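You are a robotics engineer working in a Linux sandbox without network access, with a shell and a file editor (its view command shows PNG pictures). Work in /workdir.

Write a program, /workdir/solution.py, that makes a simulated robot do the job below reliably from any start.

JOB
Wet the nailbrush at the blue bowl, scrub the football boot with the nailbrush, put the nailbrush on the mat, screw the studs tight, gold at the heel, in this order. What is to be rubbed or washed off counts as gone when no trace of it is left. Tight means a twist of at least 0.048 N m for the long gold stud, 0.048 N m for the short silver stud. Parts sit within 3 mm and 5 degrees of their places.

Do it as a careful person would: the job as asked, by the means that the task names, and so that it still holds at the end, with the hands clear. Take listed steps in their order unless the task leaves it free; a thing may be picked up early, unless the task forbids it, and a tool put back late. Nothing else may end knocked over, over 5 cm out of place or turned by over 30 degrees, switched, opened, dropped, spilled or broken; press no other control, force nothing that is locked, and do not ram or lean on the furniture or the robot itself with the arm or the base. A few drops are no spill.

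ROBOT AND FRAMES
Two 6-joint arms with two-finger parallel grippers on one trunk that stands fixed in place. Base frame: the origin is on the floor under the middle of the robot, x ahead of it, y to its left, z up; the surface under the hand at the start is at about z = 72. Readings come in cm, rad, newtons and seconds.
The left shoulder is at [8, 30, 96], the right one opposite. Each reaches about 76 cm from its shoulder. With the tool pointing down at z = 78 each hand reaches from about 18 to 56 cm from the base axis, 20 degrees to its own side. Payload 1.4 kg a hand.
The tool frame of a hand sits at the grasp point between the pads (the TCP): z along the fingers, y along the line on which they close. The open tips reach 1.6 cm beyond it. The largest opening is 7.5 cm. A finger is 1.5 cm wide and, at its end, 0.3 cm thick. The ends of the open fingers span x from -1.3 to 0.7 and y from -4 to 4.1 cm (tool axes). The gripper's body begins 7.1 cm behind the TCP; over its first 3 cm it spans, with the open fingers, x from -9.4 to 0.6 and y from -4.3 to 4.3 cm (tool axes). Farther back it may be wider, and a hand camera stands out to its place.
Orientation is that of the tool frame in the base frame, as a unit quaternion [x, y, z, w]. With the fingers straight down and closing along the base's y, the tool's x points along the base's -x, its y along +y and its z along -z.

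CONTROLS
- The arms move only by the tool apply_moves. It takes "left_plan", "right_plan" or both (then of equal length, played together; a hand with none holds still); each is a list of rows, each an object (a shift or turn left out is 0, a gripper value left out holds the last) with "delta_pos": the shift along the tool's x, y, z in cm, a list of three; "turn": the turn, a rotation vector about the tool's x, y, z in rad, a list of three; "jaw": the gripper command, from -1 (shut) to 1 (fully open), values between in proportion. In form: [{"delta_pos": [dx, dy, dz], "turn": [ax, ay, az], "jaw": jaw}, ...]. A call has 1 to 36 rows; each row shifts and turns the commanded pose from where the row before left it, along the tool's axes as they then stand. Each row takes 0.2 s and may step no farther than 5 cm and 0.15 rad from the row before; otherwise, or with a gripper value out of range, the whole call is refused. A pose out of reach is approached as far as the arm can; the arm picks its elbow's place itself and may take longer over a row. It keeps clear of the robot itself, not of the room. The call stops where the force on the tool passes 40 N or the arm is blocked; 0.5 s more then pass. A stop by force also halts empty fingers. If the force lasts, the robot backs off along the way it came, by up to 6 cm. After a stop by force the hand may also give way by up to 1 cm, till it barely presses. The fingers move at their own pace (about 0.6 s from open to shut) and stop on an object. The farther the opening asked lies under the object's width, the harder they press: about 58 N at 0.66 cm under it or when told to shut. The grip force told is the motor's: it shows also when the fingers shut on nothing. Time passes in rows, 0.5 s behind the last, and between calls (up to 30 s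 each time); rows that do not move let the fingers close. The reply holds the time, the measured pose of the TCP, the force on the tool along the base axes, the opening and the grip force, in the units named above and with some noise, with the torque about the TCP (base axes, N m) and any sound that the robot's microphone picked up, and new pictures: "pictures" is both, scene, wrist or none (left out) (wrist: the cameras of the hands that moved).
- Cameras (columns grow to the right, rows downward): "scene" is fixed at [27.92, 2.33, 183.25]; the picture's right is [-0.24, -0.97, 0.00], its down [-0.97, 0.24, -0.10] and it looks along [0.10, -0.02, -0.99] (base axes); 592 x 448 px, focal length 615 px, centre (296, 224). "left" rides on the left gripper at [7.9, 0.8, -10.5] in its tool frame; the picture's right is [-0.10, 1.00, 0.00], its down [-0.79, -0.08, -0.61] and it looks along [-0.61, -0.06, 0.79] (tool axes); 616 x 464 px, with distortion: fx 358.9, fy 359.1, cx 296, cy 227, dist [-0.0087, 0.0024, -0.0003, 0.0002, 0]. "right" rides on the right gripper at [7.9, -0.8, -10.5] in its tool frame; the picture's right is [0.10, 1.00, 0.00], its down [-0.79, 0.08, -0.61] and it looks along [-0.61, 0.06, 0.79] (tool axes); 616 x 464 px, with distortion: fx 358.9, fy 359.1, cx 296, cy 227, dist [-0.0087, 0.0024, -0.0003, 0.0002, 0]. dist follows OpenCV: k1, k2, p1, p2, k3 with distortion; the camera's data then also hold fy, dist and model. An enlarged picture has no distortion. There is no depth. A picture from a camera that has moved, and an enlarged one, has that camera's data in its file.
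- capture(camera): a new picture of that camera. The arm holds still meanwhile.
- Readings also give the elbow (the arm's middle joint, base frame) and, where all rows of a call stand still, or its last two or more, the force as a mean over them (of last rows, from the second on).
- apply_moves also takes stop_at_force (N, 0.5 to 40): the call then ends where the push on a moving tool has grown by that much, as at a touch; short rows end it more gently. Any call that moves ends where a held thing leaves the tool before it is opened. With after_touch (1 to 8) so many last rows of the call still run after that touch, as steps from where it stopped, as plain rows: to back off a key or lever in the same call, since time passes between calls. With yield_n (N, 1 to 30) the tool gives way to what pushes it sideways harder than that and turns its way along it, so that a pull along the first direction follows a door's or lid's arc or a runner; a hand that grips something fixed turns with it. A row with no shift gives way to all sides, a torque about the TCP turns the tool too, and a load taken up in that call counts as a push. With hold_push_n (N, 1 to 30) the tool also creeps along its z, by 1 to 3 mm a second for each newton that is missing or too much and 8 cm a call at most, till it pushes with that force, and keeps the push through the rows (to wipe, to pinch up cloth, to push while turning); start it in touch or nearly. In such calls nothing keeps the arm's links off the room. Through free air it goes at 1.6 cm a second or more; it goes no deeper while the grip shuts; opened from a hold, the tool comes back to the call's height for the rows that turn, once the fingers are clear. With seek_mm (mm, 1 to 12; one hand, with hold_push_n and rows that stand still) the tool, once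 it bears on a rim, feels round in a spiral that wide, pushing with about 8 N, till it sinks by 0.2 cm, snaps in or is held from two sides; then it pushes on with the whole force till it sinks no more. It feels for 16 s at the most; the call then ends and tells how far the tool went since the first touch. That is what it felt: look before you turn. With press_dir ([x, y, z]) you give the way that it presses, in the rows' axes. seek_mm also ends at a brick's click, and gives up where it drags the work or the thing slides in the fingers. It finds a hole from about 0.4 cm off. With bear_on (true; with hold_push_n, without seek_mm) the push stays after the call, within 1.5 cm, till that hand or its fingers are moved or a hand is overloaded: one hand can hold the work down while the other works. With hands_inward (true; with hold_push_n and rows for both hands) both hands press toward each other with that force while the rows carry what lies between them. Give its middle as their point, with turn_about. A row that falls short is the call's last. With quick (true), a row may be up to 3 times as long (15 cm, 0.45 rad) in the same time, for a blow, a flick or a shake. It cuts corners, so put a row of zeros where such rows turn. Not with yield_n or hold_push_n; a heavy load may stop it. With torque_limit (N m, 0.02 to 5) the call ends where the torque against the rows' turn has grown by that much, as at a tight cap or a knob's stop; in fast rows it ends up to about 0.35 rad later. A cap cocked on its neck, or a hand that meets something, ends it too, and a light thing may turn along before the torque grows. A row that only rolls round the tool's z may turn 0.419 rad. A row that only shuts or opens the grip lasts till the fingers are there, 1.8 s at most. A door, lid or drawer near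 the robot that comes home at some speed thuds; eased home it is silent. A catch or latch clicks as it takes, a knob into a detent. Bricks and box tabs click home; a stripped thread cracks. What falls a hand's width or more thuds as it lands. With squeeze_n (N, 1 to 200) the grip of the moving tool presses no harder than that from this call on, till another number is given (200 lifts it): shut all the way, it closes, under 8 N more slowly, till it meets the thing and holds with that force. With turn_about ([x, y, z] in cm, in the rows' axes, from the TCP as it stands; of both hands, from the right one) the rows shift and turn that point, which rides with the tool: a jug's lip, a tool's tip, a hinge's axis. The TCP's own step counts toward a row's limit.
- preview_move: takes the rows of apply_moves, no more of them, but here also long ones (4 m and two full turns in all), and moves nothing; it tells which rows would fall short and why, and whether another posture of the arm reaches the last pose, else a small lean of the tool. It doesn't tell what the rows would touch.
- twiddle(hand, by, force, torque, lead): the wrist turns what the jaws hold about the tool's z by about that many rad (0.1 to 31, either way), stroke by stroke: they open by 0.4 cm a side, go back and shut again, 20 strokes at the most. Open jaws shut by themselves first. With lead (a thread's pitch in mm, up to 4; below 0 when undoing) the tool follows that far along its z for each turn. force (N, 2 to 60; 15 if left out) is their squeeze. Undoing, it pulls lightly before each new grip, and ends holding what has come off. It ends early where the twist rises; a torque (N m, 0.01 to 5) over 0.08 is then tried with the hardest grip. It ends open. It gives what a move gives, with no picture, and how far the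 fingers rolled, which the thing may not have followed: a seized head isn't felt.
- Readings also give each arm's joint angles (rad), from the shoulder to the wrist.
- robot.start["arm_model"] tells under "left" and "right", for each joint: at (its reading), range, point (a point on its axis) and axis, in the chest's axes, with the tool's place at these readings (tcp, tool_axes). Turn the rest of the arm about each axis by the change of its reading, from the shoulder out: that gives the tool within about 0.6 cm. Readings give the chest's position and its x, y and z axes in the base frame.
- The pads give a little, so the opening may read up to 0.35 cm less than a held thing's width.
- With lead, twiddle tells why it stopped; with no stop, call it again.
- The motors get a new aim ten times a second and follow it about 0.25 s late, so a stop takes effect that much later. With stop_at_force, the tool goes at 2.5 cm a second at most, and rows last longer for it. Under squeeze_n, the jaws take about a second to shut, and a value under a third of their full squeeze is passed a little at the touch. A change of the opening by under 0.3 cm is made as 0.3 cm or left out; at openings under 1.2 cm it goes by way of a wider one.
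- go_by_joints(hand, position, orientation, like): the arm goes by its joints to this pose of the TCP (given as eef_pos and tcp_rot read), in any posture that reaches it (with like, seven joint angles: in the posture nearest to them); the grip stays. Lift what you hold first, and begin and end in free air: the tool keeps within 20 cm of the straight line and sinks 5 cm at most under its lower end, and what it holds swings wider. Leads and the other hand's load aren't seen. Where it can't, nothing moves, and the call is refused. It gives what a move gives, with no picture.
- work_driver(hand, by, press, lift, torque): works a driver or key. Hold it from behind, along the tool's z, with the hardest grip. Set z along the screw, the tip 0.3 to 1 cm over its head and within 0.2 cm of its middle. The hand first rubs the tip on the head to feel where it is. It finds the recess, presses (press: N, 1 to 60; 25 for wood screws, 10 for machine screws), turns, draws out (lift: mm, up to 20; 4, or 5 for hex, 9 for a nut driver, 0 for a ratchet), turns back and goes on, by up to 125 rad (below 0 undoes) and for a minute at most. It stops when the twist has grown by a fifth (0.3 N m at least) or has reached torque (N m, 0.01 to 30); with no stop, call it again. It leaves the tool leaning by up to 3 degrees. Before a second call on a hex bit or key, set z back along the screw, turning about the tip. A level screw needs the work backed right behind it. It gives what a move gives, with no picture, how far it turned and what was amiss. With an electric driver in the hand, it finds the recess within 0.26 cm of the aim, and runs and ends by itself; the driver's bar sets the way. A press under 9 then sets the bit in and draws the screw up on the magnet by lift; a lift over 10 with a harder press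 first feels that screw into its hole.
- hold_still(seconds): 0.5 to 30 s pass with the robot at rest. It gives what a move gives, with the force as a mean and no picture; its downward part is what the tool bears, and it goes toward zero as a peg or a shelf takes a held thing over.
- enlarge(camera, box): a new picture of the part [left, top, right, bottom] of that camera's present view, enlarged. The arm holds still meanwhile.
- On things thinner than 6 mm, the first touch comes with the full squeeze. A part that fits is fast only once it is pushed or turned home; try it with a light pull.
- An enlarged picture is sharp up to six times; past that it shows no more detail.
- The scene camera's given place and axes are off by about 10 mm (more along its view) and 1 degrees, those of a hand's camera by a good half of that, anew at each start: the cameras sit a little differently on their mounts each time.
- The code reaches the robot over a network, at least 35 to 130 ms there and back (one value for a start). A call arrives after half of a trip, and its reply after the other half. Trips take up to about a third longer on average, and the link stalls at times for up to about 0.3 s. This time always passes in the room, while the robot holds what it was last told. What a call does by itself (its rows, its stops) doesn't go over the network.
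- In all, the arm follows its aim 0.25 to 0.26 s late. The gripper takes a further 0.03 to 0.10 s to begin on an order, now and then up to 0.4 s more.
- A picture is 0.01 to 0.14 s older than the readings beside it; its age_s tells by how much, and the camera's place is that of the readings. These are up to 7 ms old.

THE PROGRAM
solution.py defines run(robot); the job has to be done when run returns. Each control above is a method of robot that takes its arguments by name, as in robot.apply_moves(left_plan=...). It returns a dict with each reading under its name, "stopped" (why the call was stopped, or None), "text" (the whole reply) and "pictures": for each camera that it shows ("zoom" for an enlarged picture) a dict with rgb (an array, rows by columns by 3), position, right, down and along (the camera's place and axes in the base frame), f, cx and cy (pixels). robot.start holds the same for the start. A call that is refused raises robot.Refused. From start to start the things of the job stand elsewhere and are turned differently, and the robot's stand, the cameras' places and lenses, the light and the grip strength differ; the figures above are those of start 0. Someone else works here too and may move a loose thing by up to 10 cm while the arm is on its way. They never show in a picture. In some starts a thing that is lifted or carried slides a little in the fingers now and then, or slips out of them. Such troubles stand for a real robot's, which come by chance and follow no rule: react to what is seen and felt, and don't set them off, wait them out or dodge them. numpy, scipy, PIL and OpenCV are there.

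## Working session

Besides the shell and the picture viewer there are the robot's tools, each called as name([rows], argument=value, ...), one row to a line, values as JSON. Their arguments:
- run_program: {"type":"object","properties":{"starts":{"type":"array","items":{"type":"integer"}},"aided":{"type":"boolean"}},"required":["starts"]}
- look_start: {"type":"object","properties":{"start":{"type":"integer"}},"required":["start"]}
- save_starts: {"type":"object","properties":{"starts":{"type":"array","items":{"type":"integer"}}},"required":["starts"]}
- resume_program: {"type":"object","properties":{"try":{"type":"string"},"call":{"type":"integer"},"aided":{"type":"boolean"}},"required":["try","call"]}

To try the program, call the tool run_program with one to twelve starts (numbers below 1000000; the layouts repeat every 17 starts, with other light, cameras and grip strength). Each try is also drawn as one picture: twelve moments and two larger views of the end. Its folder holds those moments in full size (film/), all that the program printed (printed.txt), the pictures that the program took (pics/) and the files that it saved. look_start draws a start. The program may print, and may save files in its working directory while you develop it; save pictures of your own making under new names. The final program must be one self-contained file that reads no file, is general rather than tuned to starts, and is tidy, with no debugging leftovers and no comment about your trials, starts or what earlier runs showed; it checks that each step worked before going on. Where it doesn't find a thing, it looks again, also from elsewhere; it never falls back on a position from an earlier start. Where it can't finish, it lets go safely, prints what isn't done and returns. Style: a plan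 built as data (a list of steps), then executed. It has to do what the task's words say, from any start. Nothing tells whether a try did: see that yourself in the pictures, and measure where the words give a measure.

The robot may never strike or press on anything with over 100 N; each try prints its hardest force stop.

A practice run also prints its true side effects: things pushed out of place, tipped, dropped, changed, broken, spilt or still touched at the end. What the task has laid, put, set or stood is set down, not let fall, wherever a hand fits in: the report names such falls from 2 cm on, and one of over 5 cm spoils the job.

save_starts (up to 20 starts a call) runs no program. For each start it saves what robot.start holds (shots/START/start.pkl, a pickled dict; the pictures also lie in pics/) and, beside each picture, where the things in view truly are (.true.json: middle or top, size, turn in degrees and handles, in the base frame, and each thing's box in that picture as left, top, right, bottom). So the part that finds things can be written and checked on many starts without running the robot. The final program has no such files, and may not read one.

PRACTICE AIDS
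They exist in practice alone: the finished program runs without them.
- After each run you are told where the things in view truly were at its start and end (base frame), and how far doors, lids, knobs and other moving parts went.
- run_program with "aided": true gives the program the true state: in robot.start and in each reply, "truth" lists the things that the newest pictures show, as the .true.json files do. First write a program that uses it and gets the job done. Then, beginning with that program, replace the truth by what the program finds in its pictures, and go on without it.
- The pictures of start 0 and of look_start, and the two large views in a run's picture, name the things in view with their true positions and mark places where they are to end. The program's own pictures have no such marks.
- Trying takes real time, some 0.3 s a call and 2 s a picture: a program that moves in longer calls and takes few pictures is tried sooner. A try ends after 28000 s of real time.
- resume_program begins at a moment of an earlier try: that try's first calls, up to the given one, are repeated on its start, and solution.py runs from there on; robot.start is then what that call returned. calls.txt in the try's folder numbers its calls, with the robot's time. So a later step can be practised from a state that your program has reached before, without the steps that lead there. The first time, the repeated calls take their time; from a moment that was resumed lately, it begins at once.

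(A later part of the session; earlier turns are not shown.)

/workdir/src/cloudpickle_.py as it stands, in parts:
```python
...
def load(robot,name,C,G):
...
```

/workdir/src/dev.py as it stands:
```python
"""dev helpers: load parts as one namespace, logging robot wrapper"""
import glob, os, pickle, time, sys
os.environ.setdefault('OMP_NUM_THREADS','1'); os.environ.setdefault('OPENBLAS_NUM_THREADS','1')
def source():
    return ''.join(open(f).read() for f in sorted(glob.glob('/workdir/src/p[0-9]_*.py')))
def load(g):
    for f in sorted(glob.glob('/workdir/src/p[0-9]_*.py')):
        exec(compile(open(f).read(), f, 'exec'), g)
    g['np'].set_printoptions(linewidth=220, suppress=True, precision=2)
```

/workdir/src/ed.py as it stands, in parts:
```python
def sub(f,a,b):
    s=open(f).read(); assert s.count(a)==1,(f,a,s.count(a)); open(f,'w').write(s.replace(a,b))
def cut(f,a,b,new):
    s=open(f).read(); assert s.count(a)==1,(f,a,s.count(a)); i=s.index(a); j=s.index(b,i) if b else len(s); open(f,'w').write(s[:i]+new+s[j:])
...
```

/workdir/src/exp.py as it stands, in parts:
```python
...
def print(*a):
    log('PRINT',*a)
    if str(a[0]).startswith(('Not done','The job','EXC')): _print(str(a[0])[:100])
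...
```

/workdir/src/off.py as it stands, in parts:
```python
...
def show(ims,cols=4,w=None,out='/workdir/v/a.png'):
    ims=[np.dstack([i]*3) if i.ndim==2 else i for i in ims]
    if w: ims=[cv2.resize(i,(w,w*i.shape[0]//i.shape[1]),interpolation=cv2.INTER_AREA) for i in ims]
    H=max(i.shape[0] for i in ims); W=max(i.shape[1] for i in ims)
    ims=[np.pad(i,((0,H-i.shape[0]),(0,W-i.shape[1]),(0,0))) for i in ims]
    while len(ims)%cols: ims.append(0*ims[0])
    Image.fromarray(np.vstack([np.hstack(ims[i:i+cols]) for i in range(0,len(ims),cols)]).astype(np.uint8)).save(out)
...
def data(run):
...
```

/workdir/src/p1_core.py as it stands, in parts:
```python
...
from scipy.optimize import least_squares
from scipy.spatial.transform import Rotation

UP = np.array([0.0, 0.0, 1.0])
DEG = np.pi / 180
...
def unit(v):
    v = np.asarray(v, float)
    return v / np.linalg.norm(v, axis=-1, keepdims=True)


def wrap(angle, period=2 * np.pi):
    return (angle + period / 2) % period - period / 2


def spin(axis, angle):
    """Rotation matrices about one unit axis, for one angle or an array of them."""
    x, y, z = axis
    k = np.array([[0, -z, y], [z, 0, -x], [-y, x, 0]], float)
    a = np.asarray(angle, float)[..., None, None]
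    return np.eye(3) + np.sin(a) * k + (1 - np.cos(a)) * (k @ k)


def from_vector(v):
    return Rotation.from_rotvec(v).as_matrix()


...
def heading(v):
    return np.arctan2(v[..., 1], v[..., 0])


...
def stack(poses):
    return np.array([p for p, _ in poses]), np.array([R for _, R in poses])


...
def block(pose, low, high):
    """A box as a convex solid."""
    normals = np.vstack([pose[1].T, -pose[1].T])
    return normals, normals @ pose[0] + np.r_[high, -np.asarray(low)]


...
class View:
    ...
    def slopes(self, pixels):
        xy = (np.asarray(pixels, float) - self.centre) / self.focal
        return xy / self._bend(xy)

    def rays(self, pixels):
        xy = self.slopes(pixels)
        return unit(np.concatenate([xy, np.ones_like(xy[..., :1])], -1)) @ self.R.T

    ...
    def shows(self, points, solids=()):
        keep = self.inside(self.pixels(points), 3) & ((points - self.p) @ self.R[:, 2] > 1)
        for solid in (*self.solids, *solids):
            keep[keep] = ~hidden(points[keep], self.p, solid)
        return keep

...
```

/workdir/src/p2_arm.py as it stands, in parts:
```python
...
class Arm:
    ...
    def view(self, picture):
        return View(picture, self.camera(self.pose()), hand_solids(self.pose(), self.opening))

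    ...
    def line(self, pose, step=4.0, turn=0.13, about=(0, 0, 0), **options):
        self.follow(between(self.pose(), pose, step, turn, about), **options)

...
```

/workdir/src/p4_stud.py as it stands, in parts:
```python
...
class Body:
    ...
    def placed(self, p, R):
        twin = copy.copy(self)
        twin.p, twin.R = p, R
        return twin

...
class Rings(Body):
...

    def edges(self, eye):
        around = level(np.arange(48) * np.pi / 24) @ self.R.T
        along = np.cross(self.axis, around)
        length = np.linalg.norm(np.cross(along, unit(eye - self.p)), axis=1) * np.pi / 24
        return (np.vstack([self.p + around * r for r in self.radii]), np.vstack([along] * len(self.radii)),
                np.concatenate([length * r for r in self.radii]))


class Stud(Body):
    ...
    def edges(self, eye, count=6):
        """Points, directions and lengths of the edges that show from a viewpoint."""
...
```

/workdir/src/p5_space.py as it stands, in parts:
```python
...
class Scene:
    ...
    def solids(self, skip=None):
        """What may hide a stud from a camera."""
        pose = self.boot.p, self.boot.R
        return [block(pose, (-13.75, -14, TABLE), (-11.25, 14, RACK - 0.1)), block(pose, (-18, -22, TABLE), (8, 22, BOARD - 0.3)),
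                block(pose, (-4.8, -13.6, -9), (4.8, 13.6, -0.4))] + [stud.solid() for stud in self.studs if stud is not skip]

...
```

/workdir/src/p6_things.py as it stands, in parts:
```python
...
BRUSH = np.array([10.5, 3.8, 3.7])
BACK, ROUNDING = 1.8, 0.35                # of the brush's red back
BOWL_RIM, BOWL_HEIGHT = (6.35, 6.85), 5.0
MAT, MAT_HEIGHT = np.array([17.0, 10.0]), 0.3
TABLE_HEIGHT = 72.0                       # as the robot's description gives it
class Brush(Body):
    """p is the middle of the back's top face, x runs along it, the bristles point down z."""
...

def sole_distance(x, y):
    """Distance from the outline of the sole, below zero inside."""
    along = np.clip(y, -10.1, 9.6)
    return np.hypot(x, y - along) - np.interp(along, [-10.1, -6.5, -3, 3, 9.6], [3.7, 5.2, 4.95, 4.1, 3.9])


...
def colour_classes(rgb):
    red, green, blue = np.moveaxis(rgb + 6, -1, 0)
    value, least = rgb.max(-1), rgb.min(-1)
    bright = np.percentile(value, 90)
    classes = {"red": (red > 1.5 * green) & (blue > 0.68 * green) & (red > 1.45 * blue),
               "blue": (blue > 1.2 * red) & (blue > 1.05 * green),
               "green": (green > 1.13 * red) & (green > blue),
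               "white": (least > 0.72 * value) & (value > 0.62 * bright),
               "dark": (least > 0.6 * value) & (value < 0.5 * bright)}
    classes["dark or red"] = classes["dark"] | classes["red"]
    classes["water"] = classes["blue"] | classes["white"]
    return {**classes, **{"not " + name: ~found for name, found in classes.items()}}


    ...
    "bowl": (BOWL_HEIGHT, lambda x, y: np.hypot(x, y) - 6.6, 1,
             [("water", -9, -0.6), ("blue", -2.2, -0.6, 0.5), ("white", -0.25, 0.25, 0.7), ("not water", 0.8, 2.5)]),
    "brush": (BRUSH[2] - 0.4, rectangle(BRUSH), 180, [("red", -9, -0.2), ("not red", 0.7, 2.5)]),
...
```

View /workdir/v/a.png

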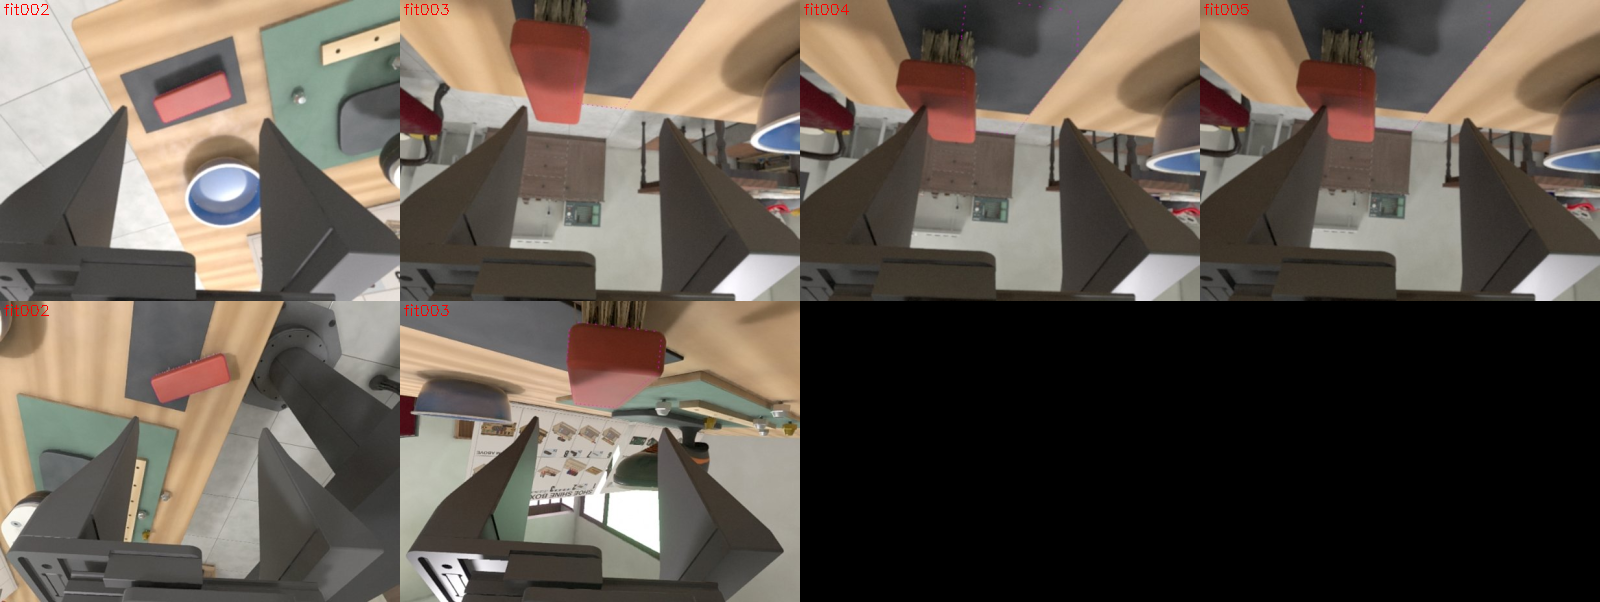

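```bash
cd /workdir; cp -r src bak/src026; cat src/ed.py; grep -h "fit [0-9]* bowl" runs/024_*/log.txt runs/026_*/log.txt| awk '{print $4}' | sort -n | tr '\n' ' '; cat > /tmp/e.py <<'EOF'
exec(open('/workdir/src/ed.py').read())
sub(C,"from scipy.spatial.transform import Rotation\n","from scipy.spatial.transform import Rotation\nfrom scipy.special import ndtr\n")
cut(T,'''    def edges(self, eye):
        """The outline of the back''','def sole_distance','''
def corners(low, high):
    return np.array(list(itertools.product(*zip(low, high))), float)


BACK_HULL = np.array([corner * (np.r_[BRUSH[:2], BACK] / 2 - ROUNDING + ROUNDING * unit(out)) + Brush.CENTRE
                      for corner in corners([-1] * 3, [1] * 3) for out in corners([0] * 3, [1] * 3)[1:]])
BRISTLE_HULL = corners([*-BRISTLES / 2, -BRUSH[2]], [*BRISTLES / 2, -BACK])


def red_parts(view):
    return colour_classes(cv2.GaussianBlur(view.rgb.astype(np.float32), (0, 0), 0.7))["red"].astype(np.float32)


class Silhouette:
    """The red of a picture round a place, for fitting the brush to; further `solids` may hide parts of it."""

    BLURS = (0.6, 0.2)

    def __init__(self, view, place, solids=(), radius=9.0):
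        self.view, self.depth = view, max((place - view.p) @ view.R[:, 2], 5.0)
        step = max(1, int(0.22 * view.focal[0] / self.depth))
        self.grain = step * self.depth / view.focal[0]
        columns, rows = view.size // step
        red = red_parts(view)[:rows * step, :columns * step].reshape(rows, step, columns, step).mean((1, 3))
        pixels = (np.stack(np.meshgrid(np.arange(columns), np.arange(rows)), -1) + 0.5) * step - 0.5
        points = view.p + view.rays(pixels) * np.linalg.norm(place - view.p)
        known = np.linalg.norm(points - place, axis=2) < radius
        known[known] = view.shows(points[known], solids) | (red[known] > 0.9)
        self.at = view.slopes(pixels[known]) * self.depth
        self.red = {blur: ndimage.gaussian_filter(red * known, blur / self.grain)[known]
                    / ndimage.gaussian_filter(1.0 * known, blur / self.grain)[known] for blur in self.BLURS}

    def outside(self, hull, brush):
        """How far (cm) each sample lies outside the outline of a convex part of a brush."""
        d = (brush.p + hull @ brush.R.T - self.view.p) @ self.view.R
        xy = d[:, :2] / np.maximum(d[:, 2:], 0.5) * self.depth
        xy = xy[cv2.convexHull(xy.astype(np.float32), returnPoints=False)[:, 0]]
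        normals = unit((np.roll(xy, -1, 0) - xy)[:, ::-1] * [1, -1])
        return (normals @ self.at.T - (xy * normals).sum(1, keepdims=True)).max(0)

    def expected(self, brush, blur):
        """The red that a brush would show, and the samples near its back."""
        back = self.outside(BACK_HULL, brush)
        red = ndtr(-back / blur)
        if (self.view.p - brush.p) @ brush.axis < -BACK:
            red -= ndtr(-np.maximum(back, self.outside(BRISTLE_HULL, brush)) / blur)
        return red, back < 1.5

    def overlap(self, brush, blur):
        red, near = self.expected(brush, blur)
        return np.minimum(red, self.red[blur])[near].sum() / (np.maximum(red, self.red[blur])[near].sum() + 0.5 / self.grain ** 2)


def fit_brush(guess, silhouettes, doubt, pivot=None, blurs=Silhouette.BLURS):
    """Move the brush's model onto the red in pictures; `doubt` is the guess's, in cm and rad about its own axes."""
    pivot, doubt = guess.middle if pivot is None else pivot, np.array(doubt, float)
    free = np.eye(6)[doubt > 0] * doubt

    def moved(x):
        shift, turn = (x @ free).reshape(2, 3) @ guess.R.T
        R = from_vector(turn)
        return guess.placed(pivot + shift + R @ (guess.p - pivot), R @ guess.R)

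    def misfit(x, blur):
        brush = moved(x)
        return np.concatenate([(s.expected(brush, blur)[0] - s.red[blur]) * s.grain / 0.15 for s in silhouettes] + [x])

    x = np.zeros(len(free))
    for blur in blurs:
        x = least_squares(misfit, x, args=(blur,), max_nfev=14, xtol=1e-3, ftol=1e-3).x
    brush = moved(x)
    brush.score = np.mean([s.overlap(brush, blurs[-1]) for s in silhouettes])
    return brush


def any_brush(silhouettes, middle):
    """The brush near a point that several pictures show, however it lies."""
    rough, doubt = [], (2, 2, 2, 0.5, 0.5, 0.5)
    for roll, pitch in itertools.product(np.arange(4) * np.pi / 2, (0, -0.7, 0.7)):
        turns = spin(UP, np.arange(12) * np.pi / 12) @ spin((0, 1, 0), pitch) @ spin((1, 0, 0), roll)
        starts = [Brush(middle - R @ Brush.CENTRE, R) for R in (*turns, *(spin(UP, np.pi) @ turns))]
        start = max(starts, key=lambda brush: sum(s.overlap(brush, 0.6) for s in silhouettes))
        rough.append(fit_brush(start, silhouettes, doubt, blurs=(0.6,)))
    rough = sorted(rough, key=lambda brush: -brush.score)[:5]
    return max((fit_brush(brush, silhouettes, doubt, blurs=(0.2,)) for brush in rough), key=lambda brush: brush.score)


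''')
sub(T,"BACK, ROUNDING = 1.8, 0.35                # of the brush's red back\n","BACK, ROUNDING = 1.8, 0.35                # of the brush's red back\nBRISTLES = np.array([9.4, 2.6])\n")
sub(T,'[("water", -9, -0.6), ','[("water", -9, -0.6, 0.6), ')
EOF
python3 /tmp/e.py; cat > /tmp/v.py <<'EOF'
exec(open('/workdir/src/off.py').read())
import cloudpickle_ as cp
def over(v,b):
    im=(255*(v.rgb/255)**.7).astype(np.uint8).copy(); m=red_parts(v).astype(np.uint8)
    cv2.drawContours(im,cv2.findContours(m,cv2.RETR_LIST,cv2.CHAIN_APPROX_NONE)[0],-1,(255,255,0),1)
    for H,c in((BACK_HULL,(0,255,255)),(BRISTLE_HULL,(0,0,255))):
        cv2.polylines(im,[cv2.convexHull((16*v.pixels(b.p+H@b.R.T)).astype(np.int32))],True,c,1,cv2.LINE_AA,4)
    c=np.clip(v.pixels(b.middle).astype(int),110,v.size-110); return im[c[1]-110:c[1]+110,c[0]-110:c[0]+110]
ims=[]
for s in (2,4,5,8,9,10,11):
    D=data('/workdir/runs/026_start%d'%s); J=cp.load(None,'/workdir/runs/026_start%d/state.pkl'%s,Worker,globals()); t=D[0]['truth']
    off=np.array([*[x for x in pickle.load(open('/workdir/layouts.pkl','rb'))[s] if 'boot' in x['name']][0]['centre'][:2],86.4])-J.scene.boot.p
    p=np.array(t['centre'])-off+np.random.randn(3)*.7
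    sol=J.scene.solids()+[block((J.scene.bowl.p,spin(UP,a)),(6.2,-1.8,-5),(6.85,1.8,0)) for a in np.arange(12)*30*DEG]
    for pair in (D[1:3],D[4:6]):
        t0=time.time(); S=[Silhouette(d['view'],p,sol) for d in pair]; b=any_brush(S,p)
        print(s,pair[0]['tag'],'%.2f'%b.score,b.p-1.85*b.axis+off-t['centre'],'tilt %.0f/%d yaw %.0f/%d'%(b.tilt/DEG,t['tilt'],wrap(heading(b.R[:,0]),np.pi)/DEG,wrap(t['yaw'],180)),'%.1fs'%(time.time()-t0),[len(x.at) for x in S])
        ims+=[over(d['view'],b) for d in pair]
show(ims,8)
EOF
python3 /tmp/v.py
```

```text
def sub(f,a,b):
    s=open(f).read(); assert s.count(a)==1,(f,a,s.count(a)); open(f,'w').write(s.replace(a,b))
def cut(f,a,b,new):
    s=open(f).read(); assert s.count(a)==1,(f,a,s.count(a)); i=s.index(a); j=s.index(b,i) if b else len(s); open(f,'w').write(s[:i]+new+s[j:])
C,A,B,D,S,T,W,F,P=['/workdir/src/'+n+'.py' for n in('p1_core','p2_arm','p3_boot','p4_stud','p5_space','p6_things','p7_wash','p8_fit','p9_plan')]
0.36 0.41 0.41 0.41 0.42 0.43 0.43 0.44 0.44 0.44 0.45 0.45 0.45 0.45 0.53 0.54 0.55 0.55 0.55 0.55 0.56 0.56 0.57 0.57 0.58 0.59 0.59 0.59 0.60 0.60 0.60 0.60 0.62 0.62 0.63 0.63 0.64 0.64 0.64 0.65 0.66 0.66 0.66 0.66 0.66 0.66 0.67 0.68 0.68 0.68 0.69 0.69 0.69 0.70 0.72 0.72 2 right 0.89 [ 0.38 -0.58 -0.45] tilt 77/77 yaw 27/28 1.4s [6049, 6521]
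2 left 0.81 [ 0.94 -1.05  0.04] tilt 76/77 yaw 41/28 1.2s [6702, 6364]
4 right 0.85 [-0.07 -0.38 -0.25] tilt 94/80 yaw -21/-21 1.4s [6676, 6416]
4 left 0.73 [ 1.02 -0.98  0.52] tilt 95/80 yaw -21/-21 0.9s [5977, 5203]
5 right 0.73 [-0.31  0.43  0.52] tilt 171/180 yaw 35/35 1.5s [8728, 9551]
5 left 0.56 [-0.17 -0.09  0.52] tilt 174/180 yaw 34/35 1.6s [9535, 8718]
8 right 0.94 [-0.07 -0.13 -0.1 ] tilt 3/0 yaw -58/-58 1.1s [7568, 8749]
8 left 0.95 [-0.06 -0.11 -0.03] tilt 2/0 yaw -58/-58 1.0s [7680, 5863]
9 right 0.86 [ 0.34  0.43 -0.34] tilt 78/96 yaw -76/-84 1.1s [5222, 3715]
9 left 0.00 [-0.22 -1.42 -0.68] tilt 0/96 yaw 0/-84 0.2s [173, 169]
10 right 0.90 [-0.35  0.07  0.38] tilt 13/0 yaw 80/80 1.1s [8255, 6723]
10 left 0.89 [-0.25 -0.3   0.85] tilt 26/0 yaw 81/80 1.1s [4884, 6253]
11 right 0.91 [-0.21  0.78  0.13] tilt 90/90 yaw 22/22 1.4s [8408, 6791]
11 left 0.89 [-0.09 -0.07  0.14] tilt 94/90 yaw 20/22 1.4s [8412, 8038]
```

View /workdir/v/a.png

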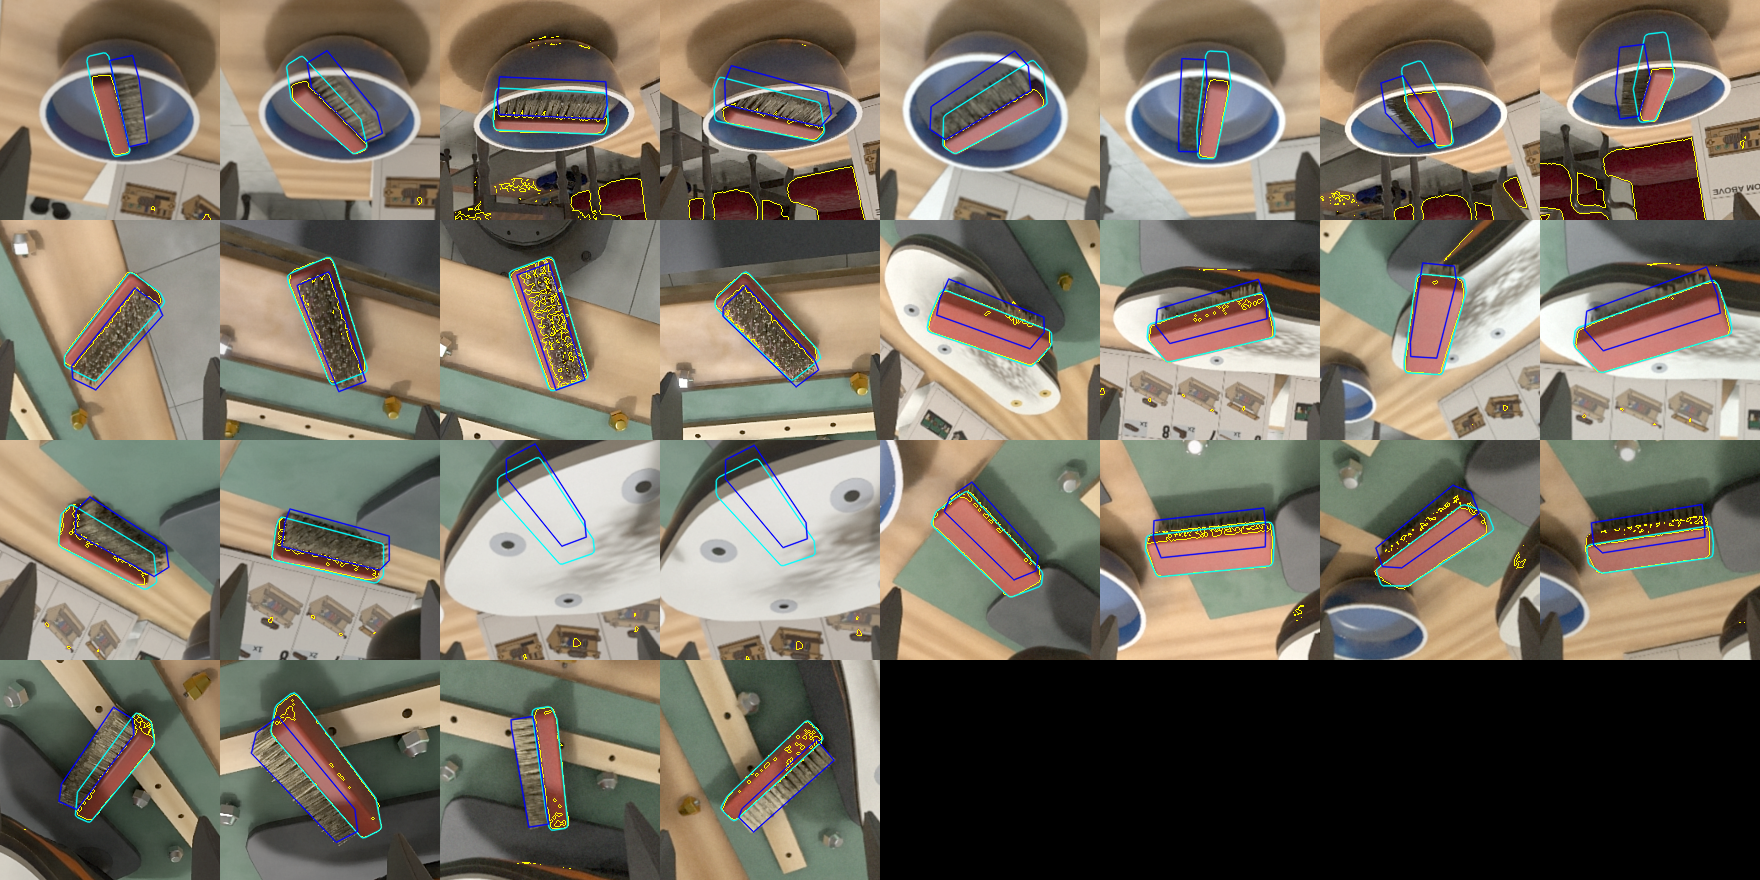

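```bash
cd /workdir; cat > /tmp/v2.py <<'EOF'
exec(open('/workdir/src/off.py').read())
import random; random.seed(1)
F=[]
for r in sorted(glob.glob('/workdir/runs/02[46]_*')):
    fs=sorted(glob.glob(r+'/pics/*_left.png')+glob.glob(r+'/pics/*_right.png'))[8:34]; F+=random.sample(fs,min(4,len(fs)))
H=np.zeros((400,400)); 
for f in F:
    rgb=cv2.GaussianBlur(np.array(Image.open(f).convert('RGB')).astype(np.float32),(0,0),.9)+6
    a=np.log(rgb[...,0]/rgb[...,1]); b=np.log(rgb[...,2]/rgb[...,1])
    H+=np.histogram2d(-b.ravel(),a.ravel(),400,[[-.6,1.4],[-.3,1.7]])[0]
im=cv2.applyColorMap((np.log1p(H)/np.log1p(H.max())*330).clip(0,255).astype(np.uint8),cv2.COLORMAP_JET)[...,::-1].copy()
im=cv2.resize(im,(800,800))
for v in np.arange(-.2,1.7,.2): cv2.putText(im,'%.1f'%v,(int((v+.3)*400)-10,12),0,.4,(255,255,255)); cv2.line(im,(int((v+.3)*400),14),(int((v+.3)*400),800),(90,90,90))
for v in np.arange(-.4,1.4,.2): cv2.putText(im,'%.1f'%-v,(0,int((v+.6)*400)),0,.4,(255,255,255)); cv2.line(im,(30,int((v+.6)*400)),(800,int((v+.6)*400)),(90,90,90))
show([im],1)
EOF
python3 /tmp/v2.py
```

```text
(no output)
```

View /workdir/v/a.png

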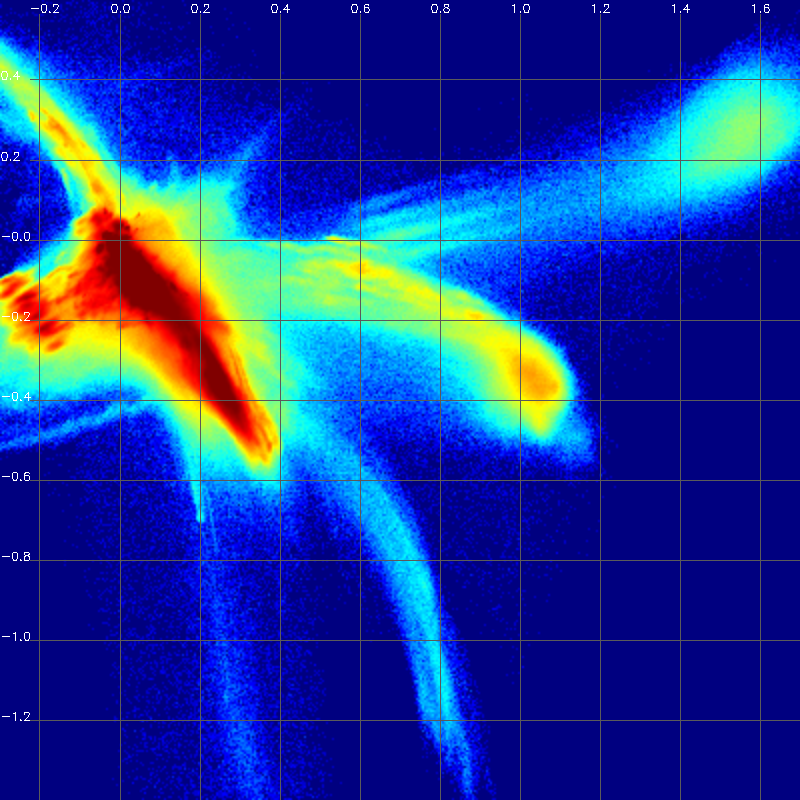

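```bash
cd /workdir; cat > /tmp/e.py <<'EOF'
exec(open('/workdir/src/ed.py').read())
sub(T,'''    classes = {"red": (red > 1.5 * green) & (blue > 0.68 * green) & (red > 1.45 * blue),''','''    reddish, bluish = np.log(red / green), np.log(blue / green)
    classes = {"red": (reddish + 0.8 * bluish > 0.31) & (bluish + 0.17 * reddish < 0.125),''')
EOF
python3 /tmp/e.py; python3 /tmp/v.py
```

```text
2 right 0.86 [ 0.46 -0.53 -0.45] tilt 77/77 yaw 27/28 1.0s [5996, 6161]
2 left 0.80 [ 1.01 -1.12 -0.01] tilt 80/77 yaw 42/28 1.0s [5889, 5816]
4 right 0.80 [-0.19 -0.4  -0.23] tilt 98/80 yaw -21/-21 1.1s [7124, 6547]
4 left 0.73 [ 1.02 -0.96  0.49] tilt 95/80 yaw -22/-21 1.0s [6179, 5593]
5 right 0.77 [-0.3   0.42  0.51] tilt 170/180 yaw 35/35 1.2s [7878, 9030]
5 left 0.58 [-0.22 -0.09  0.67] tilt 175/180 yaw 34/35 1.4s [9169, 8251]
8 right 0.95 [-0.05 -0.14 -0.11] tilt 4/0 yaw -57/-58 0.9s [6787, 8296]
8 left 0.95 [-0.05 -0.12 -0.01] tilt 3/0 yaw -57/-58 1.1s [7622, 12189]
9 right 0.89 [ 0.32  0.5  -0.36] tilt 80/96 yaw -78/-84 0.8s [4347, 3152]
9 left 0.00 [-1.18 -0.8  -1.74] tilt 0/96 yaw 0/-84 0.1s [0, 0]
10 right 0.95 [-0.25  0.08  0.2 ] tilt 9/0 yaw 80/80 0.7s [5850, 5041]
10 left 0.96 [-0.19 -0.5   0.37] tilt 7/0 yaw 81/80 0.7s [3933, 4829]
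11 right 0.93 [-0.31  0.73  0.13] tilt 91/90 yaw 22/22 1.0s [5088, 8137]
11 left 0.92 [-0.05 -0.08  0.21] tilt 96/90 yaw 20/22 0.9s [6286, 6442]
```

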